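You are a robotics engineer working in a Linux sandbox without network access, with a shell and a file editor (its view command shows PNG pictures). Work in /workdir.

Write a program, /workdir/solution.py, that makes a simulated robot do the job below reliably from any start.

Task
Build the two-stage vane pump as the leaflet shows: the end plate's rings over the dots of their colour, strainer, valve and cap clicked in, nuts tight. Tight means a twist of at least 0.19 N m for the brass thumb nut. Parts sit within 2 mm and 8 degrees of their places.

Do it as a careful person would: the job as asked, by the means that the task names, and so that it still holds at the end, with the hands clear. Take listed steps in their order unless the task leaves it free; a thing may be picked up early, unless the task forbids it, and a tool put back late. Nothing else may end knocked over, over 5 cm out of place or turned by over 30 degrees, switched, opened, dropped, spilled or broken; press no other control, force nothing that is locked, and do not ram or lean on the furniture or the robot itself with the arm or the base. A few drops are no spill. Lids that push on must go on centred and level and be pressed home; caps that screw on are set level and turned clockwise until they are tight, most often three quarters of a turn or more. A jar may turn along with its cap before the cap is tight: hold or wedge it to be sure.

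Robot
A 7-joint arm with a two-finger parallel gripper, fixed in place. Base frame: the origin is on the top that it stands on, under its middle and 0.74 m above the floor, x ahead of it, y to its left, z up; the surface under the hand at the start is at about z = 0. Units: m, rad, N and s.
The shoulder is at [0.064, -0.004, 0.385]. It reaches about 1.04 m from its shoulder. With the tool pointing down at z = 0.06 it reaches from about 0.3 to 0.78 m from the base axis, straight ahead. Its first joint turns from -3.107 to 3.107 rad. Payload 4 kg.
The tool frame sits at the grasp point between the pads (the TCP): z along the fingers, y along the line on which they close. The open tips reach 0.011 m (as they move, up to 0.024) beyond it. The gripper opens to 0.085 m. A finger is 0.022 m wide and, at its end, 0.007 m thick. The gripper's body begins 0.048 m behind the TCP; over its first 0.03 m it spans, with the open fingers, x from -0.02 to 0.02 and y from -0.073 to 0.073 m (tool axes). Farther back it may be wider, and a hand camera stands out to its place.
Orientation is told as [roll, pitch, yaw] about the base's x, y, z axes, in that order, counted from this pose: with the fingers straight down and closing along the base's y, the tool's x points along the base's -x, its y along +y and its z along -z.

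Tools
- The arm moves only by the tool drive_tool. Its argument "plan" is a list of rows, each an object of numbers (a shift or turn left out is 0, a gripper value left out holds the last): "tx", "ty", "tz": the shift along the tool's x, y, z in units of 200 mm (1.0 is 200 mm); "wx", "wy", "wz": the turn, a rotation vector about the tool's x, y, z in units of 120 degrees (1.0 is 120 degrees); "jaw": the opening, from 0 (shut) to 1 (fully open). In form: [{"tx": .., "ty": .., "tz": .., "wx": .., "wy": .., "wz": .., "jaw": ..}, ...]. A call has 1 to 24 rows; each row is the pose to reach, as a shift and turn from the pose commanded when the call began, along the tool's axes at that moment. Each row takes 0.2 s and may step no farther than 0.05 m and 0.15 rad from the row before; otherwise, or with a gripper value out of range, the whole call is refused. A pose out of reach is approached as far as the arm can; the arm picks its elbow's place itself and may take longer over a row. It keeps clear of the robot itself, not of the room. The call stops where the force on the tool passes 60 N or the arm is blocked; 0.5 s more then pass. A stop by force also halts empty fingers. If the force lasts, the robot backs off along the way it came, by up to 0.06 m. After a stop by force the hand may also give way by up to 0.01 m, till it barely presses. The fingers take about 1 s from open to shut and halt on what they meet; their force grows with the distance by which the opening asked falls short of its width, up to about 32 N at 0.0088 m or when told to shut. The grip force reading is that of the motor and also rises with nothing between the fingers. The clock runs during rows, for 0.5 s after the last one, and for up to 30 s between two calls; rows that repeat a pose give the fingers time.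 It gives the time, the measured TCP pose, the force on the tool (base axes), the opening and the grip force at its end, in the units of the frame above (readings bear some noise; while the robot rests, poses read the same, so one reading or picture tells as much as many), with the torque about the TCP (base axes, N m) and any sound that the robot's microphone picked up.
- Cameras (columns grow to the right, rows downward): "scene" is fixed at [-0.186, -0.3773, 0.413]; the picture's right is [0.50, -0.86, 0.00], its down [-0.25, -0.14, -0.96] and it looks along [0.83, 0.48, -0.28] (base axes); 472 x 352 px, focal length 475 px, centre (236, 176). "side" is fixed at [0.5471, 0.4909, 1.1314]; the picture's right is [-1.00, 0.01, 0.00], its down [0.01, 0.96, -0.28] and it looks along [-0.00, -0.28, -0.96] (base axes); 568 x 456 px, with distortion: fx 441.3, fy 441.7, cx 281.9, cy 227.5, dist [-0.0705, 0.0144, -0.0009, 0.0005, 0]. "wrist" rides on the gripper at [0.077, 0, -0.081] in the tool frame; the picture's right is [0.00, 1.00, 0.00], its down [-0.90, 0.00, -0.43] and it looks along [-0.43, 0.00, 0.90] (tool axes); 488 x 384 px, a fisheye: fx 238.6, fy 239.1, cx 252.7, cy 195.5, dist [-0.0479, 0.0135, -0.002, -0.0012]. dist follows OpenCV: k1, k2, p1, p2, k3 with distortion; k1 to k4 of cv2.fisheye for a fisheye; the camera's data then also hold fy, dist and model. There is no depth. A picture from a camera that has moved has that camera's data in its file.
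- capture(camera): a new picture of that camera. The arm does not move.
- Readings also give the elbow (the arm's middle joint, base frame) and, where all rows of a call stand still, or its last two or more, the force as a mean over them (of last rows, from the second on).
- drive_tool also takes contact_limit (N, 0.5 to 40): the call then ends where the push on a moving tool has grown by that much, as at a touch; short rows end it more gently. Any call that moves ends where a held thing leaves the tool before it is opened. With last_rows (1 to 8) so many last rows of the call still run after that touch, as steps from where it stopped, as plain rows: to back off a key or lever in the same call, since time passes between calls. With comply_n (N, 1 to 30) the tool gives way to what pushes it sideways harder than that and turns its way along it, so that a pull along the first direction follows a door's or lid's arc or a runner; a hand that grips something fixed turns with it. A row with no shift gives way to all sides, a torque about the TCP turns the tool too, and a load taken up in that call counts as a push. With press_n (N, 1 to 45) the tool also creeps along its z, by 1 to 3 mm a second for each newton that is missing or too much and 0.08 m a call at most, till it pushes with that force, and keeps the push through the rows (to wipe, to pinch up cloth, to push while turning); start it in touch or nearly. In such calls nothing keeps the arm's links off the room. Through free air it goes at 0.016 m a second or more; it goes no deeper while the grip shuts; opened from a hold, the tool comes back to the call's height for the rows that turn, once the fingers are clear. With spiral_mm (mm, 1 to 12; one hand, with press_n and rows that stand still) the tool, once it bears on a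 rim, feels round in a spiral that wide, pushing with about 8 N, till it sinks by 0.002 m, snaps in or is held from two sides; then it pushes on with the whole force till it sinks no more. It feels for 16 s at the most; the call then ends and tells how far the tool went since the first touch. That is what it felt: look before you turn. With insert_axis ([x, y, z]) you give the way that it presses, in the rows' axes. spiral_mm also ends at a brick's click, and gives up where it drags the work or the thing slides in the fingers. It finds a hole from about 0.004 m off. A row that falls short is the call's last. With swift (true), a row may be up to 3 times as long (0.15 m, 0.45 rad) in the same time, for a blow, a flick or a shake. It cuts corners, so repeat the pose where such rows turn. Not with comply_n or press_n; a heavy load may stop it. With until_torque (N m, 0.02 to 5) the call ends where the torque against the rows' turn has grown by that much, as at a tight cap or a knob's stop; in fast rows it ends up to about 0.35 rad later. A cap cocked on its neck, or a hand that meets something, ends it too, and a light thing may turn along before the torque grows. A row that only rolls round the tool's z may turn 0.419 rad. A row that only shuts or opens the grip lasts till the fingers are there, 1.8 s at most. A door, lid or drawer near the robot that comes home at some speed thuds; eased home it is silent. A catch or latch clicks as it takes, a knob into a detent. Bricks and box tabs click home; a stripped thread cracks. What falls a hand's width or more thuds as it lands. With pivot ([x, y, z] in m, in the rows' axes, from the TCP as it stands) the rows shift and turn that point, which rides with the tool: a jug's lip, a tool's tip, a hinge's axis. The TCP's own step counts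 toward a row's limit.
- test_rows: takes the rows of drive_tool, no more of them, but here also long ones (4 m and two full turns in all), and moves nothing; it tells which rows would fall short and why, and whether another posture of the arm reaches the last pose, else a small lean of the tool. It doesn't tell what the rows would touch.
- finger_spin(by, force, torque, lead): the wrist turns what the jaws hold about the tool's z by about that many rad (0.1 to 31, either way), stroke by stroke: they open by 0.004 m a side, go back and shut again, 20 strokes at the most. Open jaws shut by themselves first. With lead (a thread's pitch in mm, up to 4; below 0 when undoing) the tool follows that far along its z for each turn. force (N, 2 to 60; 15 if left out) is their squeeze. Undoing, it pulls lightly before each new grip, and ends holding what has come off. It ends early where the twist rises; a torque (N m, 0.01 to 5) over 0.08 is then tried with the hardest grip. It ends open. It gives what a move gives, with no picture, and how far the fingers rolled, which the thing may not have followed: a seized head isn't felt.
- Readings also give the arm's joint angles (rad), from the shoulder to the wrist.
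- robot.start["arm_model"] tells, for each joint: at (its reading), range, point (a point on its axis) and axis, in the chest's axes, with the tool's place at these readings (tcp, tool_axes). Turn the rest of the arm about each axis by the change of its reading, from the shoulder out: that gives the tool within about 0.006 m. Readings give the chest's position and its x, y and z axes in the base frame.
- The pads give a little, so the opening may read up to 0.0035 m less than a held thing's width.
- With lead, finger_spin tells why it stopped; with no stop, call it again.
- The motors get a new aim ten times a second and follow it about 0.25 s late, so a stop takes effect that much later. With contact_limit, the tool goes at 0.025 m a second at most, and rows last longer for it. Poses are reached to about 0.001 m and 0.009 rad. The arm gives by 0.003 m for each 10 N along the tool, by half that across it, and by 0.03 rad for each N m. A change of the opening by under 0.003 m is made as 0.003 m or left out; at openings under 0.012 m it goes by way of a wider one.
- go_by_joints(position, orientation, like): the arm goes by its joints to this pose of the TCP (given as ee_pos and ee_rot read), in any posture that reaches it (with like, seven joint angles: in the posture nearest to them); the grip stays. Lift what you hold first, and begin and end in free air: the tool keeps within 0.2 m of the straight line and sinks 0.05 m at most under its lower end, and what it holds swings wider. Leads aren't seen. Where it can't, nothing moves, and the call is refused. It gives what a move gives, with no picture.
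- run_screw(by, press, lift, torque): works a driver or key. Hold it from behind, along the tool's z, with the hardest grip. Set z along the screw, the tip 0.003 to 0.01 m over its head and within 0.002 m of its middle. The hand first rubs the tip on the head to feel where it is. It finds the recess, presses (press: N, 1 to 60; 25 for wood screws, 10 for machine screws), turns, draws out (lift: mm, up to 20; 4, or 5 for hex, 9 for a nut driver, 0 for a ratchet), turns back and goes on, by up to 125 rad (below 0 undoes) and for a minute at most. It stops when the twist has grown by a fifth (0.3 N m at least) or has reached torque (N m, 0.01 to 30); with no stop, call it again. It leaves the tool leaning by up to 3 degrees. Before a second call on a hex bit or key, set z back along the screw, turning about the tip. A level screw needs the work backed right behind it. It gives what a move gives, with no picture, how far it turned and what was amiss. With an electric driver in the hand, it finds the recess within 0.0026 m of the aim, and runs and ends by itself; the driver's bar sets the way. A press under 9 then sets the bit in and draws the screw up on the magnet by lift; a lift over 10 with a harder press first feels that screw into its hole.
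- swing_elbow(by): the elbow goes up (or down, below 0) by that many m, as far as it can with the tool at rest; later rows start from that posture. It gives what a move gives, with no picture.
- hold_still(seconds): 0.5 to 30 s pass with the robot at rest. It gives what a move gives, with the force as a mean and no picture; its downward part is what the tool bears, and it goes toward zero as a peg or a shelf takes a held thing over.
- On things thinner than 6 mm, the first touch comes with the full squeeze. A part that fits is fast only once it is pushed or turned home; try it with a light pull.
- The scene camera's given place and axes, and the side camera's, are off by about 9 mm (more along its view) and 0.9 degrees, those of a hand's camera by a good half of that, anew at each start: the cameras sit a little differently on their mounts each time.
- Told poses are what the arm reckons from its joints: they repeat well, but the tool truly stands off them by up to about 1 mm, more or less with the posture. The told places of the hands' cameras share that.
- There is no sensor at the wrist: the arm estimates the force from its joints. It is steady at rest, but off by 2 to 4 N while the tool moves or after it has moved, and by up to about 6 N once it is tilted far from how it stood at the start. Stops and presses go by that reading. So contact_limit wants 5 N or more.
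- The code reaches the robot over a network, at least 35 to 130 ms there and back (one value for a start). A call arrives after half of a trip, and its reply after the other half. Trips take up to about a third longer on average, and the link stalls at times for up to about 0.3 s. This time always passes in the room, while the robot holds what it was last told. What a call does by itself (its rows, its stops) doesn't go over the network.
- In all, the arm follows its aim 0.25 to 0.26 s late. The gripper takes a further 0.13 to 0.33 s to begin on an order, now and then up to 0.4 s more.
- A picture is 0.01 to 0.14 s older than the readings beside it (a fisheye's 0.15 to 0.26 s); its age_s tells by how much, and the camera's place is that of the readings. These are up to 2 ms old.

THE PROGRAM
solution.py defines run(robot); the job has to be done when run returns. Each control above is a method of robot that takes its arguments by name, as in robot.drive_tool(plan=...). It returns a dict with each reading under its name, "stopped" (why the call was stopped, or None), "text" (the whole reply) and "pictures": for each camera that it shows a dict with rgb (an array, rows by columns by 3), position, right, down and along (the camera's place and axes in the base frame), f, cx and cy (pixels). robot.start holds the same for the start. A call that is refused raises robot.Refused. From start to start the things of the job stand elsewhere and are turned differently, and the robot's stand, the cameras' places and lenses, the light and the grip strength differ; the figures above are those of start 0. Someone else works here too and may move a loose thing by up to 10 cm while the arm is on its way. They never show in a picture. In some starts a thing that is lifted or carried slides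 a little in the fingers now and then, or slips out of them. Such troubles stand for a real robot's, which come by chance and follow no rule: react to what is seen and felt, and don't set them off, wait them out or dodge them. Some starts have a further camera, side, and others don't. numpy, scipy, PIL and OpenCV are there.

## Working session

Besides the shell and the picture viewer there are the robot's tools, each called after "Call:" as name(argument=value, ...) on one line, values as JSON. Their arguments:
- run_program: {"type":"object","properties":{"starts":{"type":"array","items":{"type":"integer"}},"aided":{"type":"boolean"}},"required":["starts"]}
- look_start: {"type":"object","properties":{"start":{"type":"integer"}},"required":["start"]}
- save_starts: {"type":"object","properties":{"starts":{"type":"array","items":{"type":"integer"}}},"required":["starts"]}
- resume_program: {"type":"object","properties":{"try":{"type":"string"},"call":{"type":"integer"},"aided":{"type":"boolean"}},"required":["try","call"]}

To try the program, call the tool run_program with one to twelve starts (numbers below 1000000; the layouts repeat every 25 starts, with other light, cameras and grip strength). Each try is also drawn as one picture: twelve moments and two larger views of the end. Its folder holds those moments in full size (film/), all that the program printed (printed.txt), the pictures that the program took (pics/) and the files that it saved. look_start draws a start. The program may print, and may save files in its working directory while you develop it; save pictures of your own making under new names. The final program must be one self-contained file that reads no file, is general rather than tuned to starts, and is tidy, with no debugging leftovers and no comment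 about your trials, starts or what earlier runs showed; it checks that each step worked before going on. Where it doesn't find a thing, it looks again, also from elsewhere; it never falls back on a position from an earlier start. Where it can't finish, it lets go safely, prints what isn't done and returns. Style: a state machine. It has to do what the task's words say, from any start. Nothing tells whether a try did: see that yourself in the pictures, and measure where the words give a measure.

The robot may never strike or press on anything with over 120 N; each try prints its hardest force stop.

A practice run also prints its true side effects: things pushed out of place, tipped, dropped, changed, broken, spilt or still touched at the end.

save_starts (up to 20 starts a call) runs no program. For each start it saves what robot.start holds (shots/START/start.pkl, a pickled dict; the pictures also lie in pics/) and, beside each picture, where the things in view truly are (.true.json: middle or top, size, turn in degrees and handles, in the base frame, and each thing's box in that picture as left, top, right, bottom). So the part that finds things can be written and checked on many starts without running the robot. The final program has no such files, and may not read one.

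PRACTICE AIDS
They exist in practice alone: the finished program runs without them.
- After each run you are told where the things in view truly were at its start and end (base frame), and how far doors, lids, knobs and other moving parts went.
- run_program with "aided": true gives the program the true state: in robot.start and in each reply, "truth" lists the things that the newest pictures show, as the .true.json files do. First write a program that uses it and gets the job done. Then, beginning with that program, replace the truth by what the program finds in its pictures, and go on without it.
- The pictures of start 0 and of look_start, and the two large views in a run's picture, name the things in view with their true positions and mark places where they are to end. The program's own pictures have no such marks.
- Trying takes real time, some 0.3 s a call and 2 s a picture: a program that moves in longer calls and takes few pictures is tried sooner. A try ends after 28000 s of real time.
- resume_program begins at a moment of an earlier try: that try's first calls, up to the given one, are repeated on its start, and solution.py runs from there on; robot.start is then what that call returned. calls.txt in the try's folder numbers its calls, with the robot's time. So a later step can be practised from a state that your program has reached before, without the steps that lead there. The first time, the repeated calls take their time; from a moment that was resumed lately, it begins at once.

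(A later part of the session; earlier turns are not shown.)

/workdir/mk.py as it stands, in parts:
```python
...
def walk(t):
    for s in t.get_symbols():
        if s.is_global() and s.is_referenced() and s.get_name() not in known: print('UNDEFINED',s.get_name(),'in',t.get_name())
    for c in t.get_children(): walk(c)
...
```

```bash
cd /workdir; sed -n 305,326p src/k_job.py; cat mk.py; cat src/a_head.py; cat src/g_arm.py
```

```text
            raise Trouble(f"the {kind} isn't to be seen")
        parts.sort(key=lambda body: (body is not self.part, apart(body.pose, self.base.pose)))
        for self.part in filter(self.is_on_guide, parts):
            rise = self.part.middle[2] - carry(self.transfer.target, self.part.shape.middle)[2]
            self.part.pose = shift(z=rise) @ self.transfer.target
            needs_hand = kind in PLUGS | {"nut"} and not self.fastened
            return self.approach if needs_hand or rise > 2 * MM else self.check
        while self.unchecked and self.troubles < 3:
            if self.gets_hemmed_in(self.unchecked[-1]) and self.sets_aside(self.unchecked[-1]):
                return self.approach
            self.unchecked.pop()
        self.part, room = parts[0], self.room(parts[0])
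        if self.troubles < 6 and room.around(self.part) < 12 * MM:
            for self.pull in slides(room, self.part, CARES[0]):
                return self.drag
        for care, self.part in itertools.product(CARES, parts):
            room = self.room(self.part)
            self.transfer = self.plan(room, self.part, care)
            if self.transfer:
                return self.approach
            for self.pull in itertools.islice(pulls(room, self.part, care), 12):
                if self.plan(room, Body(kind, shift(*self.pull.way) @ self.part.pose), care):
import glob,sys,symtable,builtins,re
# usage: mk.py [extra files]  -> solution.py ; with no extras the "# dev" lines are left out
src=''.join(open(f).read() for f in sorted(glob.glob('/workdir/src/[a-w]_*.py')))
if len(sys.argv)==1: src=''.join(l for l in src.splitlines(True) if not l.rstrip().endswith('# dev'))
for f in sys.argv[1:]: src+='\n'+open(f).read()
open('/workdir/solution.py','w').write(src.rstrip()+'\n')
top=symtable.symtable(src,'s','exec'); known={s.get_name() for s in top.get_symbols() if s.is_assigned() or s.is_imported() or s.is_namespace()}|set(dir(builtins))
def walk(t):
    for s in t.get_symbols():
        if s.is_global() and s.is_referenced() and s.get_name() not in known: print('UNDEFINED',s.get_name(),'in',t.get_name())
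    for c in t.get_children(): walk(c)
walk(top)
defs=set(re.findall(r'def (\w+)',src))|set(re.findall(r'\.(\w+)(?=[\w., \[\]]*=[^=])',src))|set(re.findall(r'^    (\w+):',src,re.M))
for n in set(re.findall(r'(?:self|arm|bench)\.(\w+)',src))-defs-{'__dict__'}: print('ATTR?',n)
"""Builds the two-stage vane pump with a 7-joint arm and its wrist camera.

Every thing on the bench is modelled as a few rounded blocks.  The models are fitted to the
edges in the wrist pictures to find where things are, and are used again to keep the hand clear
of them.  A state machine (Assembler) takes the parts through the leaflet's steps one by one.
Lengths are in metres, except in the model tables, which are in millimetres.
"""
import contextlib
import heapq
import itertools
from dataclasses import dataclass, field
from functools import cached_property, lru_cache
from typing import NamedTuple

import cv2
import numpy as np
from scipy import ndimage
from scipy.spatial import cKDTree
from scipy.spatial.transform import Rotation

MM = 0.001
DEG = np.pi / 180
UP = np.array([0.0, 0.0, 1.0])


# ---------------------------------------------------------------------------------------------
# Poses (4 x 4 matrices)
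# ---------------------------------------------------------------------------------------------

def shift(x=0.0, y=0.0, z=0.0):
    pose = np.eye(4)
    pose[:3, 3] = x, y, z
    return pose


def turn(x=0.0, y=0.0, z=0.0):
    """The pose that turns by a rotation vector."""
    pose = np.eye(4)
    pose[:3, :3] = cv2.Rodrigues(np.array([x, y, z], float))[0]
    return pose


def nudge(step):
    """The pose for a shift and a rotation vector, six numbers in all."""
    pose = turn(*step[3:6])
    pose[:3, 3] = step[:3]
    return pose


def level_pose(x, y, z, yaw):
    return shift(x, y, z) @ turn(z=yaw)


def inverse(pose):
    back = np.eye(4)
    back[:3, :3] = pose[:3, :3].T
    back[:3, 3] = -pose[:3, :3].T @ pose[:3, 3]
    return back


def carry(pose, points):
    return points @ pose[:3, :3].T + pose[:3, 3]


def place_of(pose):
    return pose[:3, 3]


def moved_to(pose, place):
    return shift(*(place - place_of(pose))) @ pose


def yaw_of(pose):
    return np.arctan2(pose[1, 0], pose[0, 0])


def turn_of(pose):
    return Rotation.from_matrix(pose[:3, :3]).as_rotvec()


def apart(first, second):
    """The distance between the origins of two poses."""
    return np.linalg.norm(place_of(first) - place_of(second))


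def angle_between(first, second):
    return np.arccos(np.clip((np.sum(first[:3, :3] * second[:3, :3]) - 1) / 2, -1, 1))


def wrap(angle, period=2 * np.pi):
    return (angle + period / 2) % period - period / 2


# ---------------------------------------------------------------------------------------------
# The arm
# ---------------------------------------------------------------------------------------------

SHOULDER = np.array([0.06, 0.0, 0.385])
UPPER_ARM, FOREARM, WRIST_TO_TOOL = 0.4208, 0.3143, 0.3095
JOINT_LOW = np.array([-2.9, -2.1, -3.0, 0.22, -2.96, -1.98, -2.96])
JOINT_HIGH = np.array([2.9, 2.1, 3.0, 2.48, 2.96, 1.98, 2.96])
WRIST_SPARE = np.array([0.1, 0.04, 0.12])   # plans keep so far inside the last three joints' limits
STIFFNESS = 3.3 / MM    # N/m, against a push from below
SPLAY = 0.65            # such a push moves the tool outwards by this times its give and outreach
CARRY_PACE = 11 * MM    # in a row
TOOL_DOWN = turn(y=np.pi)


def tool_pose(place, yaw, lean=0.0):
    """The tool with its camera on the side of the yaw; a lean points the fingers to that side."""
    return shift(*place) @ turn(z=yaw + np.pi) @ turn(y=lean) @ TOOL_DOWN


def bearing(place):
    return np.arctan2(place[1] - SHOULDER[1], place[0] - SHOULDER[0])


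def outreach(place):
    return np.hypot(place[0] - SHOULDER[0], place[1] - SHOULDER[1])


def around_shoulder(angle, distance, height):
    return np.append(SHOULDER[:2] + distance * heading(angle), height)


def joints_for(tool, like=None):
    """The easiest or the most alike joint angles that reach a pose with the elbow up, or None."""
    wrist = carry(tool, -WRIST_TO_TOOL * UP) - SHOULDER
    bend = (wrist @ wrist - UPPER_ARM ** 2 - FOREARM ** 2) / (2 * UPPER_ARM * FOREARM)
    if abs(bend) > 1:
        return None
    swing, elbow = np.arctan2(wrist[1], wrist[0]), np.arccos(bend)
    lift = (np.arctan2(np.hypot(*wrist[:2]), wrist[2])
            - np.arctan2(FOREARM * np.sin(elbow), UPPER_ARM + FOREARM * bend))
    rest = inverse(turn(z=swing) @ turn(y=lift + elbow)) @ tool @ turn(z=np.pi)
    roll, pitch = np.arctan2(rest[1, 2], rest[0, 2]), np.arccos(np.clip(rest[2, 2], -1, 1))
    spin = yaw_of(turn(y=-pitch) @ turn(z=-roll) @ rest)
    choices = [np.array([swing, lift, 0, elbow, wrap(flip - roll), side * pitch, wrap(flip - spin)])
               for flip, side in ((0, 1), (np.pi, -1))]
    choices = [q for q in choices if np.all(q > JOINT_LOW) and np.all(q < JOINT_HIGH)]
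    cost = strain if like is None else lambda q: np.abs(q - like).sum()
    return min(choices, key=cost, default=None)


def strain(joints):
    """How far the wrist is twisted from its easiest posture."""
    return abs(joints[4]) + 0.5 * abs(joints[6])


def arm_at(joints):
    """The elbow's place, the wrist's place and the tool's pose at some joint angles."""
    elbow = (shift(*SHOULDER) @ turn(z=joints[0]) @ turn(y=joints[1]) @ turn(z=-joints[2])
             @ shift(z=UPPER_ARM))
    wrist = elbow @ turn(y=joints[3]) @ turn(z=-joints[4]) @ shift(z=FOREARM)
    tool = wrist @ turn(y=joints[5]) @ turn(z=np.pi - joints[6]) @ shift(z=WRIST_TO_TOOL)
    return place_of(elbow), place_of(wrist), tool


def strays(first, last):
    """Whether the tool swings wide or low while the joints go evenly between two postures."""
    path = np.array([place_of(arm_at(joints)[2]) for joints in np.linspace(first, last, 9)])
    line = np.linspace(path[0], path[-1], 20)
    return cKDTree(line).query(path)[0].max() > 0.15 or path[:, 2].min() < line[:, 2].min() - 0.035


def is_bent(*angles):
    """Whether a joint keeps well to one side of zero."""
    return min(angles) > 0.15 or max(angles) < -0.15


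def wrings(first, last):
    """Whether the forearm rolls far between two postures while the wrist straightens."""
    return abs(first[4] - last[4]) > 0.8 and not is_bent(first[5], last[5])


def between(start, end, pace=40 * MM):
    """Poses along the straight line after a start up to an end, at most a pace apart."""
    way, angles = place_of(end) - place_of(start), turn_of(inverse(start) @ end)
    count = int(max(1, np.ceil(np.linalg.norm(way) / pace),
                    np.ceil(np.linalg.norm(angles) / min(0.13, 10 * pace))))
    return [shift(*way * k / count) @ start @ turn(*angles * k / count)
            for k in range(1, count + 1)]


class Stop(NamedTuple):
    """A pose of the tool, and the posture that the arm has there."""
    pose: np.ndarray
    joints: np.ndarray


def is_straight(first, last):
    """Whether the move between two stops is better made on a line than by the joints."""
    return (apart(first.pose, last.pose) < 0.25 and angle_between(first.pose, last.pose) < 0.12
            and np.abs(first.joints - last.joints).max() < 1.5)


class Arm:
    """The robot's controls in terms of poses; aim is the pose that it was last told."""

    def __init__(self, robot):
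        self.robot, self.heard = robot, ""
        self.note(robot.start)
        self.aim = self.tool
        tool = shift(*robot.start["ee_pos"])
        axes = np.array(robot.start["arm_model"]["tool_axes"]).T
        tool[:3, :3] = Rotation.from_matrix(axes).as_matrix()
        self.camera = Camera(robot.start["pictures"]["wrist"], tool)

    def note(self, reply):
        self.reply = reply
        self.tool = shift(*reply["ee_pos"])
        self.tool[:3, :3] = Rotation.from_euler("xyz", reply["ee_rot"]).as_matrix()
        self.tool = self.tool @ TOOL_DOWN
        self.gap = reply["finger_gap"]
        self.force = np.array(reply["ft_force"])
        self.joints = np.array(reply["joint angles"])
        self.heard += "".join(line for line in reply["text"].splitlines() if "heard" in line)

    @property
    def stop(self):
        return Stop(self.aim, self.joints)

    def has_heard_snap(self):
        return "snap" in self.heard or "click" in self.heard

    def drive(self, poses, gap=None, **options):
        """Runs through poses; returns whether it got through without a stop."""
        for first in range(0, len(poses), 24):
            rows = []
            for pose in poses[first:first + 24]:
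                step = inverse(self.aim) @ pose
                numbers = np.concatenate([place_of(step) / 0.2, turn_of(step) / (120 * DEG)])
                rows.append(dict(zip(("tx", "ty", "tz", "wx", "wy", "wz"), numbers.tolist())))
                if gap is not None:
                    rows[-1]["jaw"] = float(np.clip(gap / FULL_GAP, 0, 1))
            self.note(self.robot.drive_tool(plan=rows, **options))
            if self.reply["stopped"]:
                self.aim = self.tool
                return False
            self.aim = pose
        return True

    def line(self, pose, pace=40 * MM, gap=None, **options):
        return self.drive(between(self.aim, pose, pace), gap, **options)

    def settle(self, pose, within):
        """Goes gently to a pose, unless it touches, and makes up for the joints' friction."""
        if not self.line(pose, pace=5 * MM, contact_limit=15):
            return False
        for _ in range(4):
            miss = inverse(self.tool) @ pose
            if (np.linalg.norm((place_of(pose) - place_of(self.tool))[:2]) < within
                    and np.linalg.norm(turn_of(miss)) < 0.008):
                break
            self.line(self.aim @ nudge(0.7 * np.concatenate([place_of(miss), turn_of(miss)])))
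        self.aim = pose
        return True

    def lift(self, height, pace=40 * MM):
        """Goes straight up into free air, where the tool stands at its aim again."""
        free = self.line(shift(z=height) @ self.aim, pace)
        if apart(self.aim, self.tool) > 1.5 * MM:
            self.aim = self.tool
        return free

    def press(self, force, sink=0.0, spiral=None):
        """Pushes straight down on what is to sink by so much, and eases off again.

        With a spiral's width, it feels round for a hole.
        """
        place, give = place_of(self.tool), force / STIFFNESS
        slant = 0.0 if spiral else SPLAY * outreach(place) * give / (give + max(sink, 0))
        way = np.append(-slant * heading(bearing(place)), -1)
        axis = way @ self.aim[:3, :3] / np.linalg.norm(way)
        options = dict(spiral_mm=spiral / MM) if spiral else {}
        if self.drive([self.aim] * 5, press_n=force, insert_axis=axis.tolist(), **options):
            origin = self.tool if spiral else self.aim
            crept = origin[2, 3] - self.tool[2, 3] + max(self.force[2], 0) / STIFFNESS
            self.aim = shift(*crept * way) @ origin
        self.pressed = self.reply  # dev
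        self.line(shift(z=1 * MM) @ self.tool)

    def grip(self, gap):
        self.drive([self.aim], gap)

    def spin(self, **options):
        """Turns what the jaws hold; returns whether that ended at the torque asked for."""
        self.note(self.robot.finger_spin(**options))
        self.aim = self.tool
        return "twist" in self.reply["text"]

    def by_joints(self, pose, joints, halvings=3):
        """Swings the joints evenly to a posture, in shorter legs if the whole one is too wide."""
        if not (halvings and (strays(self.joints, joints) or wrings(self.joints, joints))):
            angles = Rotation.from_matrix((pose @ inverse(TOOL_DOWN))[:3, :3]).as_euler("xyz")
            with contextlib.suppress(self.robot.Refused):
                self.note(self.robot.go_by_joints(position=place_of(pose).tolist(),
                                                  orientation=angles.tolist(),
                                                  like=joints.tolist()))
                self.aim = self.tool if self.reply["stopped"] else pose
                return not self.reply["stopped"]
            print('   refused', halvings, self.joints, joints, file=LOG)  # dev
        if not halvings:
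            return self.line(pose)
        middle = (self.joints + joints) / 2
        return (self.by_joints(arm_at(middle)[2], middle, halvings - 1)
                and self.by_joints(pose, joints, halvings - 1))

    def glide(self, pose, joints):
        """Takes the tool along the way that it would go by the joints, but at the carrying pace."""
        tools = [arm_at(posture)[2] for posture in np.linspace(self.joints, joints, 200)]
        error, path = place_of(self.aim) - place_of(tools[0]), [self.aim]
        for share, tool in zip(np.linspace(1, 0, len(tools)), tools):
            tool = shift(*share * error) @ tool
            is_due = apart(tool, path[-1]) > CARRY_PACE or angle_between(tool, path[-1]) > 0.07
            if is_due or not share:
                path.append(tool)
        return self.drive(path[1:]) and apart(self.tool, pose) < 5 * MM

    def go(self, stop, loaded):
        """One leg of a route.  A load goes slowly, unless the wrist is nearly straight."""
        pose, joints = stop
        if is_straight(self.stop, stop):
            return self.line(pose, CARRY_PACE if loaded else 40 * MM)
        if loaded and abs(self.joints[2]) < 0.2 and is_bent(self.joints[5], joints[5]):
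            done = self.glide(pose, joints); print('   glide', done, self.joints - joints, angle_between(self.tool, pose), file=LEGS)  # dev
            return done  # dev
            return self.glide(pose, joints)
        return self.by_joints(pose, joints)

    def look(self):
        self.drive([self.aim] * 2)
        picture = self.robot.capture(camera="wrist")["pictures"]["wrist"]
        return View(self.camera, picture, self.gap)
```

```bash
cd /workdir; ls runs | tail -12; grep -n -E "TROUBLE|plan short vane|plan tall vane|gripped" runs/053_start121/log.txt | cut -c1-220 | sed -n 1,70p
```

```text
051_start112
052_start104
053_start113
053_start114
053_start115
053_start116
053_start117
053_start118
053_start119
053_start120
053_start121
053_start122
12:   [56 101s] plan short vane hold [10.  0. 29.] up [-0.  0. -1.] False 0.018
16:   [75 179s] gripped 10.4/10.0 36.3 [ 9.77  0.   28.9 ] [-0.2 -0.6 -0.9]
27:   [93 213s] gripped 36.0/35.6 35.7 [ 0.07 -0.   29.41] [-0.7  1.4 -1.2]
43:   [118 249s] gripped 54.0/53.8 35.5 [ 0.21 -0.   25.63] [ 0.7  1.  -4. ]
55:   [135 274s] plan tall vane hold [-4.    0.   41.41] up [-0.  0. -1.] True 0.023
59:   [143 288s] gripped 5.2/4.9 33.4 [-4.15  0.   41.4 ] [ 1.3  0.  -0.8]
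72:   [166 328s] plan tall vane hold [ 4.    0.   41.41] up [-0.  0. -1.] True 0.023
76:   [173 344s] gripped 4.8/4.9 33.1 [ 3.97  0.   41.86] [ 0.7  1.  -2.8]
93:   [203 399s] gripped 54.0/53.8 34.5 [ 0.34  0.   22.36] [-1.5  1.6 -1.2]
109:   [224 434s] gripped 36.0/35.6 35.6 [-8.68  0.   25.25] [-1.9  1.1 -2.4]
111:   [228 445s] TROUBLE the arm was stopped on its way heard: thud | stopped in row 18: the held thing left the tool; the commanded pose is now the measured one
121:   [279 552s] gripped 36.0/35.6 35.7 [ 9.12  0.   25.14] [-0.2 -2.1 -1.7]
137:   [307 594s] gripped 54.0/53.8 35.2 [-9.58  0.   23.4 ] [ 0.1  1.2 -0.4]
148:   [326 624s] gripped 54.0/53.8 35.2 [-0.84  0.   22.25] [-1.8 -0.3 -0.3]
160:   [344 649s] plan short vane hold [-2.    0.   33.91] up [-0.  0. -1.] True 0.023
164:   [352 663s] gripped 5.2/4.9 33.1 [-2.05  0.   34.55] [-1.3 -0.6 -1.4]
176:   [366 681s] plan short vane hold [ 2.    0.01 33.91] up [ 0. -0. -1.] True 0.023
180:   [374 694s] gripped 5.2/4.9 32.9 [ 1.78  0.   34.23] [-0.9  0.6  0.4]
182:   [378 701s] TROUBLE the arm was stopped on its way heard: thud | stopped in row 12: the held thing left the tool; the commanded pose is now the measured one
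188:   [421 762s] plan short vane hold [ 8.5 -0.  24. ] up [-1.  0. -0.] False 0.028
193:   [430 809s] gripped 10.4/10.0 36.0 [ 8.3  -0.   22.82] [ 0.  -0.4  0.4]
200:   [440 823s] plan short vane hold [-2.01  0.   36.  ] up [ 0.71 -0.   -0.71] False 0.028
205:   [449 867s] gripped 10.0/10.0 35.9 [-2.24  0.   35.29] [ 1.7 -1.5 -2.2]
206:   [450 868s] TROUBLE the short vane didn't come up stopped in row 3: the held thing left the tool; the commanded pose is now the measured one
212:   [494 936s] plan short vane hold [-2.01  0.   36.  ] up [ 0.71 -0.   -0.71] False 0.028
217:   [503 984s] gripped 10.0/10.0 35.8 [-2.34  0.   35.67] [ 0.9 -2.  -0.8]
219:   [506 989s] TROUBLE the arm was stopped on its way stopped in row 3: the held thing left the tool; the commanded pose is now the measured one
225:   [549 1057s] plan short vane hold [ 8.5 -0.  24. ] up [-1.  0. -0.] False 0.028
230:   [557 1101s] gripped 10.4/10.0 35.4 [ 8.24 -0.   22.72] [-0.9 -1.1 -0.6]
237:   [567 1115s] plan short vane hold [-2.01  0.   36.  ] up [ 0.71 -0.   -0.71] False 0.028
242:   [576 1159s] gripped 10.4/10.0 35.5 [-2.55  0.   35.81] [ 1.3  0.2 -0.9]
243:   [578 1162s] TROUBLE the short vane didn't come up stopped in row 3: the held thing left the tool; the commanded pose is now the measured one
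249:   [621 1229s] plan short vane hold [14.37  0.   25.39] up [-0.98 -0.   -0.17] False 0.023
253:   [628 1274s] gripped 4.8/4.9 32.6 [14.64  0.   25.63] [ 0.8 -1.9 -0.7]
254:   [630 1276s] TROUBLE the short vane didn't come up stopped in row 3: the held thing left the tool; the commanded pose is now the measured one
260:   [673 1340s] plan short vane hold [14.37 -0.   25.39] up [-0.98  0.   -0.17] False 0.023
264:   [683 1388s] gripped 4.8/4.9 33.0 [14.01 -0.   25.44] [-2.  -0.3  1. ]
271:   [697 1414s] plan short vane hold [-1.76 -0.   33.27] up [-0.5   0.   -0.87] False 0.023
275:   [706 1430s] gripped 4.8/4.9 33.1 [-2.08 -0.   33.3 ] [-1.1  1.2 -0.5]
282:   [717 1450s] plan short vane hold [ 2.    0.   33.91] up [-0.  0. -1.] True 0.023
286:   [724 1461s] gripped 5.2/4.9 33.5 [ 2.02  0.   33.75] [-0.6 -0.9  0.5]
302:   [747 1492s] gripped 54.0/53.8 35.2 [-0.79  0.   21.4 ] [-1.2 -0.6  1.3]
318:   [770 1526s] gripped 26.4/26.8 35.7 [-0.02  0.   30.03] [-1.6 -0.7 -0.3]
336:   [799 1578s] gripped 16.4/16.8 35.5 [-8.59 -0.   30.29] [-0.7  0.5 -1. ]
347:   [826 1631s] gripped 15.9/16.8 35.7 [-0.11  0.   33.55] [1.2 0.3 1.2]
365:   [853 1673s] gripped 16.8/16.8 35.5 [-10.83  -0.    27.24] [ 1.2 -2.5 -0.5]
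376:   [873 1717s] gripped 16.8/16.8 36.3 [ 0.04  0.   34.15] [-1.6 -1.6 -0.3]
394:   [900 1753s] gripped 14.0/14.0 35.5 [-3.4   0.   29.06] [ 1.7 -0.2  0.4]
410:   [925 1785s] gripped 14.0/14.0 35.9 [ 0.08  0.   25.87] [-1.1  0.   1.3]
426:   [945 1819s] gripped 24.8/24.6 35.4 [-3.82  0.   25.85] [-1.3 -1.3 -0.1]
437:   [962 1841s] gripped 24.8/24.6 36.2 [-0.29  0.   25.55] [-1.1 -0.5 -0.3]
459:   [990 2092s] gripped 24.8/24.6 35.8 [ 8.59  0.   26.17] [ 2.3 -0.6 -0.5]
470:   [1008 2120s] gripped 24.8/24.6 35.9 [ 0.13  0.   25.25] [ 1.4 -1.4 -0.6]
```

```bash
cd /workdir; grep -h "TROUBLE" runs/04[6-9]*/log.txt runs/05*/log.txt | sed 's/^[^T]*TROUBLE//' | cut -c1-60 | sort | uniq -c | sort -rn | head -30; grep -n -i "vane" src/c_models.py | head
```

```text
     10  the tall vane doesn't go in 
     10  the arm was stopped on its way heard: thud | stopped in row
      9  the short stator can't be grasped 
      8  the fingers haven't got the tall vane 
      4  the short vane didn't come up stopped in row 3: the held th
      3  the tall rotor isn't where it was 
      3  the fingers haven't got the strainer 
      2  there is no free way 
      2  the short stator isn't where it was 
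      2  the short rotor isn't where it was 
      2  the fingers haven't got the short vane 
      2  the arm was stopped on its way stopped in row 1: the held t
      1  the valve isn't where it was 
      1  the tall vane isn't where it was 
      1  the tall vane isn't in its place 
      1  the tall stator isn't where it was 
      1  the tall stator didn't come up stopped in row 3: the held t
      1  the tall rotor didn't come up stopped in row 3: the held th
      1  the spacer isn't where it was 
      1  the short stator isn't where it was stops so far: 1
      1  the short stator doesn't go in 
      1  the short stator didn't come up stopped in row 3: the held 
      1  the short rotor didn't come up stopped in row 3: the held t
      1  the hand met something stopped in row 4: the force on the t
      1  the fingers haven't got the valve 
      1  the fingers haven't got the spacer 
      1  the fingers haven't got the cap 
      1  the end plate didn't come up stopped in row 3: the held thi
      1  the arm was stopped on its way stopped: the held thing left
      1  the arm was stopped on its way stopped in row 5: the held t
6:STUD_X, PORT_X, SHAFT_Y, VANE_X = 46, 26, -2.6, 14.7
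38:    "vane holder": Shape(Block(124, 39.6, 0, 8), Block(124, 23.8, 8, 14),
50:    "tall vane": Shape(Block(10, 4.9, 0, 29), step=1.2),
51:    "short vane": Shape(Block(10, 4.9, 0, 17), step=1.2),
65:VANES = {"tall vane", "short vane"}
67:PAINT_OF = {"base": "teal", "end plate": "teal", "tall vane": "brown", "short vane": "brown",
74:VANE_TOP = np.array([(x, y) for x in range(-3, 4) for y in (-1, 0, 1)]) * MM
```

```bash
cd /workdir; export OMP_NUM_THREADS=1 OPENBLAS_NUM_THREADS=1; python3 mk.py; wc -l solution.py; awk 'length>100' solution.py | head; grep -n -i -E "dev\b|debug|start [0-9]|trial|open\(|pickle|truth|LOG|self\.say|self\.keep" solution.py | head; python3 -m pyflakes solution.py 2>&1 | head; cat > lint.py <<'E'
import ast,re,collections
src=open('/workdir/solution.py').read(); t=ast.parse(src)
words=collections.Counter(re.findall(r'\w+',src))
for n in ast.walk(t):
    if isinstance(n,(ast.FunctionDef,ast.ClassDef)) and words[n.name]<2 and not n.name.startswith('__'): print('unused def',n.name)
for n in t.body:
    if isinstance(n,ast.Assign):
        for x in ast.walk(n.targets[0]):
            if isinstance(x,ast.Name) and words[x.id]<2: print('unused const',x.id)
    if isinstance(n,(ast.Import,ast.ImportFrom)):
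        for a in n.names:
            if words[(a.asname or a.name)]<2: print('unused import',a.name)
for f in ast.walk(t):
    if isinstance(f,ast.FunctionDef):
        st={x.id for x in ast.walk(f) if isinstance(x,ast.Name) and isinstance(x.ctx,ast.Store)}|{a.arg for a in f.args.args}
        ld={x.id for x in ast.walk(f) if isinstance(x,ast.Name) and isinstance(x.ctx,ast.Load)}
        for v in st-ld-{'_','self'}: print('unused local',v,'in',f.name)
sa={x.attr for x in ast.walk(t) if isinstance(x,ast.Attribute) and isinstance(x.ctx,ast.Store)}
la={x.attr for x in ast.walk(t) if isinstance(x,ast.Attribute) and isinstance(x.ctx,ast.Load)}
print('attrs never read',sa-la)
E
python3 lint.py
```

```text
ATTR? astype
2498 solution.py
558:        """Brightness, greenness and blueness (log ratios), each less that of the bench nearby."""
559:        red, green, blue = np.moveaxis(np.log(unpacked(self.image) + 0.04), 2, 0)
963:    light = np.log(sample(view.image, view.project(spokes)).mean(axis=2) + 0.04)
python3.13: No module named pyflakes
unused local fit in survey
attrs never read set()
```

```bash
cd /workdir; cat src/b_shape.py src/c_models.py
```

```text
# ---------------------------------------------------------------------------------------------
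# Shapes
# ---------------------------------------------------------------------------------------------

SOLID, BEVEL, HOLE, PAINT = "solid", "bevel", "hole", "paint"


class Block:
    """An upright prism over a rounded rectangle; the arguments are in millimetres."""

    def __init__(self, length, width, low, high, x=0.0, y=0.0, corner=0.0, kind=SOLID):
        self.half = np.array([length, width]) * MM / 2
        self.at = np.array([x, y]) * MM
        self.low, self.high, self.corner, self.kind = low * MM, high * MM, corner * MM, kind

    def plan_distance(self, points):
        over_x = np.abs(points[..., 0] - self.at[0]) - self.half[0] + self.corner
        over_y = np.abs(points[..., 1] - self.at[1]) - self.half[1] + self.corner
        outside = np.hypot(np.maximum(over_x, 0), np.maximum(over_y, 0))
        return outside + np.minimum(np.maximum(over_x, over_y), 0) - self.corner

    def distance(self, points):
        side = self.plan_distance(points)
        end = np.maximum(self.low - points[..., 2], points[..., 2] - self.high)
        outside = np.hypot(np.maximum(side, 0), np.maximum(end, 0))
        return outside + np.minimum(np.maximum(side, end), 0)

    def corners(self):
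        """The centre of each corner's arc with the direction in which that arc begins."""
        signs = ((1, 1), (-1, 1), (-1, -1), (1, -1))
        return [(self.at + (self.half - self.corner) * sign, k * np.pi / 2)
                for k, sign in enumerate(signs)]

    def outline(self, step):
        """Points round the block's plan and the outward normals there."""
        points, normals = [], []
        corners = self.corners()
        for (centre, angle), (following, _) in zip(corners, corners[1:] + corners[:1]):
            for part in spread(self.corner * np.pi / 2, step, least=3):
                normals.append(heading(angle + part * np.pi / 2))
                points.append(centre + self.corner * normals[-1])
            for part in spread(np.linalg.norm(following - centre), step, least=2):
                normals.append(heading(angle + np.pi / 2))
                points.append(centre + part * (following - centre) + self.corner * normals[-1])
        return np.array(points), np.array(normals)

    @cached_property
    def hull(self):
        """Points on rings from the block's underside to its top."""
        ring = np.vstack([self.outline(20 * MM)[0], [centre for centre, _ in self.corners()]])
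        return np.vstack([raised(ring, z) for z in np.linspace(self.low, self.high, 30)])


def disc(diameter, low, high, x=0.0, y=0.0, kind=SOLID):
    return Block(diameter, diameter, low, high, x, y, diameter / 2, kind)


def heading(angle):
    return np.array([np.cos(angle), np.sin(angle)])


def spread(length, step, least):
    """Evenly spaced fractions of a length, about a step apart."""
    count = max(least, round(length / step)) if length > 1e-6 else 0
    return (np.arange(count) + 0.5) / max(count, 1)


def raised(points, height):
    return np.column_stack([points, np.broadcast_to(height, len(points))])


def plan_grid(low, high, step):
    """The points of a level grid between two corners; rows run along x."""
    return np.stack(np.meshgrid(*(np.arange(a + step / 2, b, step) for a, b in zip(low, high))), -1)


class Shape:
    """Solid blocks less holes.  The origin is in the middle of the underside."""

    def __init__(self, *blocks, step=1.5):
        self.blocks, self.step = blocks, step * MM
        self.solids = [b for b in blocks if b.kind in (SOLID, BEVEL)]
        self.holes = [b for b in blocks if b.kind == HOLE]
        self.height = max(b.high for b in self.solids)
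        self.half = np.max([np.abs(b.at) + b.half for b in self.solids], axis=0)
        self.radius = max(np.linalg.norm(np.abs(b.at) + b.half - b.corner) + b.corner
                          for b in self.solids)
        self.middle = UP * self.height / 2
        self.span = np.hypot(self.radius, self.height / 2)
        self.rims, self.rim_tangents = self._find_rims()

    def distance(self, points):
        """How far points (in the shape's frame) are outside it; below zero inside."""
        distance = np.min([b.distance(points) for b in self.solids], axis=0)
        for hole in self.holes:
            distance = np.maximum(distance, -hole.distance(points))
        return distance

    def _is_crease(self, points, first, second):
        inside = sum((self.distance(points + 0.1 * MM * (a * first + b * second)) < 0) * 1
                     for a in (-1, 1) for b in (-1, 1))
        return inside % 2 == 1

    def _find_rims(self):
        """Points on the level edges, with their tangents."""
        levels = {level for b in self.solids for level in (b.low, b.high)}
        rims, tangents = [], []
        for block in self.blocks:
            outline, normals = block.outline(self.step)
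            normals = raised(normals, 0.0)
            for level in sorted(levels | {block.low, block.high}):
                if (block.high if block.kind == BEVEL else block.low) <= level <= block.high:
                    points = raised(outline, level)
                    keep = self._is_crease(points, normals, UP) | (block.kind == PAINT)
                    rims.append(points[keep])
                    tangents.append(np.cross(UP, normals[keep]))
        return np.vstack(rims), np.vstack(tangents)

    def edges(self, eye):
        """Points and tangents of all edges, with the contours that an eye sees on round sides."""
        uprights = [np.empty((0, 3))]
        for block in self.solids + self.holes:
            low, high = max(block.low, 0.0), min(block.high, self.height)
            heights = low + (high - low) * spread(high - low, self.step, least=2)
            for centre, angle in block.corners():
                if block.corner == 0:
                    points = raised(np.tile(centre, (len(heights), 1)), heights)
                    uprights.append(points[self._is_crease(points, *np.eye(3)[:2])])
                    continue
                way = eye[:2] - centre
                if block.kind != SOLID or np.linalg.norm(way) <= block.corner:
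                    continue
                for side in (-1, 1):
                    normal = np.arctan2(way[1], way[0])
                    normal += side * np.arccos(block.corner / np.linalg.norm(way))
                    if abs(wrap(normal - angle - np.pi / 4)) <= np.pi / 4:
                        foot = centre + block.corner * heading(normal)
                        points = raised(np.tile(foot, (len(heights), 1)), heights)
                        uprights.append(points[np.abs(self.distance(points)) < 0.05 * MM])
        uprights = np.vstack(uprights)
        return (np.vstack([self.rims, uprights]),
                np.vstack([self.rim_tangents, np.tile(UP, (len(uprights), 1))]))

    def hides(self, points, eye, margin=-0.02 * MM):
        """Which points the shape hides from an eye, all in its own frame."""
        ways = eye - points
        length = np.linalg.norm(ways, axis=1)
        ways /= length[:, None]
        along = np.sum((self.middle - points) * ways, axis=1)
        miss = np.linalg.norm(points + along[:, None] * ways - self.middle, axis=1)
        chord = np.sqrt(np.maximum((self.span + margin) ** 2 - miss ** 2, 0))
        gone, end = np.maximum(along - chord, 0.4 * MM), np.minimum(along + chord, length)
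        hidden = np.zeros(len(points), bool)
        live = np.flatnonzero(gone < end)
        while len(live):
            clear = self.distance(points[live] + gone[live, None] * ways[live]) - margin
            hidden[live] = clear < 0
            gone[live] += np.maximum(clear, np.clip(gone[live], 0.5 * MM, 2 * MM))
            live = live[(clear >= 0) & (gone[live] < end[live])]
        return hidden

    @cached_property
    def skin(self):
        """Points all over the shape's faces, for clearance checks."""
        step, points = np.clip(self.span / 12, 2 * MM, 15 * MM), []
        for block in self.solids:
            outline, _ = block.outline(step)
            if block.corner == 0:
                outline = np.vstack([outline, [centre for centre, _ in block.corners()]])
            count = 2 + int((block.high - block.low) / step)
            points += [raised(outline, z) for z in np.linspace(block.low, block.high, count)]
            face = plan_grid(block.at - block.half, block.at + block.half, step).reshape(-1, 2)
            points.append(raised(face[block.plan_distance(face) < 0], block.high))
        points = np.vstack(points)
        return points[np.abs(self.distance(points)) < 0.1 * MM]

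# ---------------------------------------------------------------------------------------------
# The things of the job
# ---------------------------------------------------------------------------------------------

STUD_X, PORT_X, SHAFT_Y, VANE_X = 46, 26, -2.6, 14.7
LEAFLET_LEAN = 29.6 * DEG


def slab(height, *more):
    """A layer of the pump's stack, with its two stud holes."""
    return Shape(Block(116, 53.8, 0, height, corner=12),
                 *(disc(7.2, -1, height + 1, x, kind=HOLE) for x in (-STUD_X, STUD_X)),
                 *more, step=2.5)


def stator(height):
    return slab(height, disc(42.6, -1, height + 1, kind=HOLE))


def rotor(height):
    return Shape(disc(35.6, 0, height), Block(8.6, 11.6, -1, height + 1, kind=HOLE),
                 *(Block(12, 5.6, -1, height + 1, x, kind=HOLE) for x in (-15.1, 15.1)))


def plug(stem, length, head, height, bevel):
    return Shape(disc(stem, 0, length), disc(head, length, height - bevel),
                 disc(head - 2 * bevel, height - bevel, height, kind=BEVEL), step=1.2)


SHAPES = {
    "base": Shape(Block(170.4, 90.4, 0, 7.2), Block(115.7, 53.3, 7.2, 38, corner=12),
                  Block(8, 11, 38, 95, 0, SHAFT_Y), Block(5, 8, 95, 97.7, 0, SHAFT_Y, 0, BEVEL),
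                  *(disc(5.6, 38, 132, x) for x in (-STUD_X, STUD_X)), step=3),
    "valve holder": Shape(Block(124, 40, 0, 12, corner=4), disc(21.8, -1, 13, 40, kind=HOLE),
                          disc(9, -1, 13, 0, kind=HOLE), disc(12.6, -1, 13, -40, kind=HOLE),
                          step=2.5),
    "vane holder": Shape(Block(124, 39.6, 0, 8), Block(124, 23.8, 8, 14),
                         *(Block(11.2, 6.2, 8, 15, x, kind=HOLE) for x in (-45, -15, 15, 45)),
                         step=2.5),
    "plate rest": Shape(*(Block(8, 160, 0, 12, x) for x in (-34, 34)), Block(60, 12, 0, 6),
                        step=2.5),
    "leaflet": Shape(Block(420, 3, 5, 303), step=8),
    "robot stand": Shape(Block(212, 348, 60, 100, 15, 42), disc(220, 0, 60),
                         disc(100, 100, 450, 60), disc(80, 100, 700, -55, 165), step=50),
    "tall rotor": rotor(29.4),
    "short rotor": rotor(17.4),
    "tall stator": stator(30),
    "short stator": stator(18),
    "tall vane": Shape(Block(10, 4.9, 0, 29), step=1.2),
    "short vane": Shape(Block(10, 4.9, 0, 17), step=1.2),
    "middle plate": slab(8, disc(21.8, -1, 9, kind=HOLE)),
    "end plate": slab(10, disc(21.8, -1, 11, kind=HOLE), disc(12.7, -1, 11, -PORT_X, kind=HOLE),
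                      disc(9.1, -1, 11, PORT_X, kind=HOLE),
                      *(disc(20.5, 10, 10, x, kind=PAINT) for x in (-PORT_X, PORT_X))),
    "cap": plug(20.6, 5, 26.8, 18, 1.2),
    "valve": plug(7.7, 8, 16.8, 22, 3.3),
    "strainer": plug(11.4, 8, 16.8, 22, 0.8),
    "spacer": Shape(disc(14, 0, 16), disc(7, -1, 17, kind=HOLE), step=1.2),
    "nut": Shape(disc(14, 0, 3), disc(24.6, 3, 14), disc(6.3, -1, 15, kind=HOLE)),
}

ROUND = {"tall rotor", "short rotor", "cap", "valve", "strainer", "spacer", "nut"}
PLUGS = {"cap", "valve", "strainer"}
VANES = {"tall vane", "short vane"}
ONE_WAY_UP = PLUGS | {"end plate", "nut"}
PAINT_OF = {"base": "teal", "end plate": "teal", "tall vane": "brown", "short vane": "brown",
            "valve": "red", "strainer": "blue", "nut": "brass"}
GRIP_BAND = {"cap": (5, 16.8), "valve": (8, 18.7), "strainer": (8, 21.2), "nut": (3, 14)}

RING_POINTS = np.array([(PORT_X + 8.3 * np.cos(a), 8.3 * np.sin(a), 10.1) for a in range(19)]) * MM
DOT_POINTS = np.array([(x, y, z) for x in range(30, 41, 2) for y in (-26.8, 26.8)
                       for z in range(17, 28, 2)]) * MM
VANE_TOP = np.array([(x, y) for x in range(-3, 4) for y in (-1, 0, 1)]) * MM
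NUT_SPOKES = np.array([[(*radius * heading(a), 14) for radius in np.linspace(5, 10, 10)]
                       for a in range(19)]) * MM


def repeat_angle(kind):
    """The turn about its axis after which a part looks the same; zero for any turn."""
    if kind == "end plate":
        return 2 * np.pi
    return 0.0 if kind in ROUND and "rotor" not in kind else np.pi


@dataclass(eq=False)
class Body:
    """A shape at a pose."""
    kind: str
    pose: np.ndarray
    shape: Shape = None

    def __post_init__(self):
        self.shape = self.shape or SHAPES[self.kind]

    @property
    def middle(self):
        return carry(self.pose, self.shape.middle)

    @property
    def skin(self):
        return carry(self.pose, self.shape.skin)

    @property
    def bottom(self):
        return self.skin[:, 2].min()

    def distance(self, points):
        return self.shape.distance(carry(inverse(self.pose), points))

    def hides(self, points, eye, margin=-0.02 * MM):
        back = inverse(self.pose)
        return self.shape.hides(carry(back, points), carry(back, eye), margin)


STANDING, LYING, INVERTED = "standing", "lying", "inverted"


def attitude(part):
    if abs(part.pose[2, 2]) < 0.7:
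        return LYING
    return INVERTED if part.kind in ONE_WAY_UP and part.pose[2, 2] < 0 else STANDING


def is_askew(part):
    upright = np.abs(part.pose[2, :3])
    if part.kind in ROUND:
        upright = np.array([np.hypot(*upright[:2]), upright[2]])
    return upright.max() < np.cos(4 * DEG)


def resting(kind, pose, spot):
    """The pose, turned like the one given, of a part that rests with its middle over a spot."""
    body = Body(kind, pose)
    return shift(*spot[:2] - body.middle[:2], spot[2] - body.bottom) @ pose


def flipped(kind, pose):
    return pose @ shift(z=SHAPES[kind].height) @ turn(x=np.pi)


# ---------------------------------------------------------------------------------------------
# The hand (in the tool frame)
# ---------------------------------------------------------------------------------------------

FULL_GAP, PAD_HALF_WIDTH = 85 * MM, 11 * MM
HAND_BODY = Shape(disc(76, -310, -96), Block(28, 76, -96, -62), Block(26, 46, -62, -46),
                  Block(22, 38, -114, -78, -41), Block(40, 36, -114, -73, 80),
                  Block(30, 12, -122, -98, 50), Block(46, 92, -158, -135, 55), step=50)
FINGER = Shape(Block(22, 7, -37.5, 0, 0, 3.5), Block(21, 13, -40, -6, 0, 6.5),
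               Block(28, 18, -52, -37.5, 0, 9), Block(20, 32, -50, -37, 0, 16), step=50)
INNER_LINK = Shape(Block(39, 12, -5, 63), step=50)
OUTER_LINK = Shape(Block(30, 13, -6, 54), step=50)


def tip_reach(gap):
    """How far the fingertips stand beyond the tool point at an opening."""
    return np.sqrt((57.5 * MM) ** 2 - (gap / 2 - 5.7 * MM) ** 2) - 33 * MM


@lru_cache(maxsize=None)
def hand_bodies(gap):
    """The hand's pieces at an opening: its body, then three for each finger."""
    def link(shape, start, end):
        return shape, shift(0, *start) @ turn(x=-np.arctan2(end[0] - start[0], end[1] - start[1]))

    tip = tip_reach(gap)
    swing = np.arccos((gap / 2 - 5.7 * MM) / (57.5 * MM)) - np.arctan2(44, 37)
    crank = np.array([30.6, -83.5]) * MM + 31.8 * MM * heading(swing - 0.13)
    pieces = [(FINGER, shift(0, gap / 2, tip)),
              link(INNER_LINK, (13.2 * MM, -77.5 * MM), (gap / 2 + 7.5 * MM, tip - 44.5 * MM)),
              link(OUTER_LINK, crank, (gap / 2 + 25.5 * MM, tip - 45 * MM))]
    return [Body("hand", np.eye(4), HAND_BODY)] + [
        Body("hand", side @ pose, shape)
        for side in (np.eye(4), turn(z=np.pi)) for shape, pose in pieces]
```

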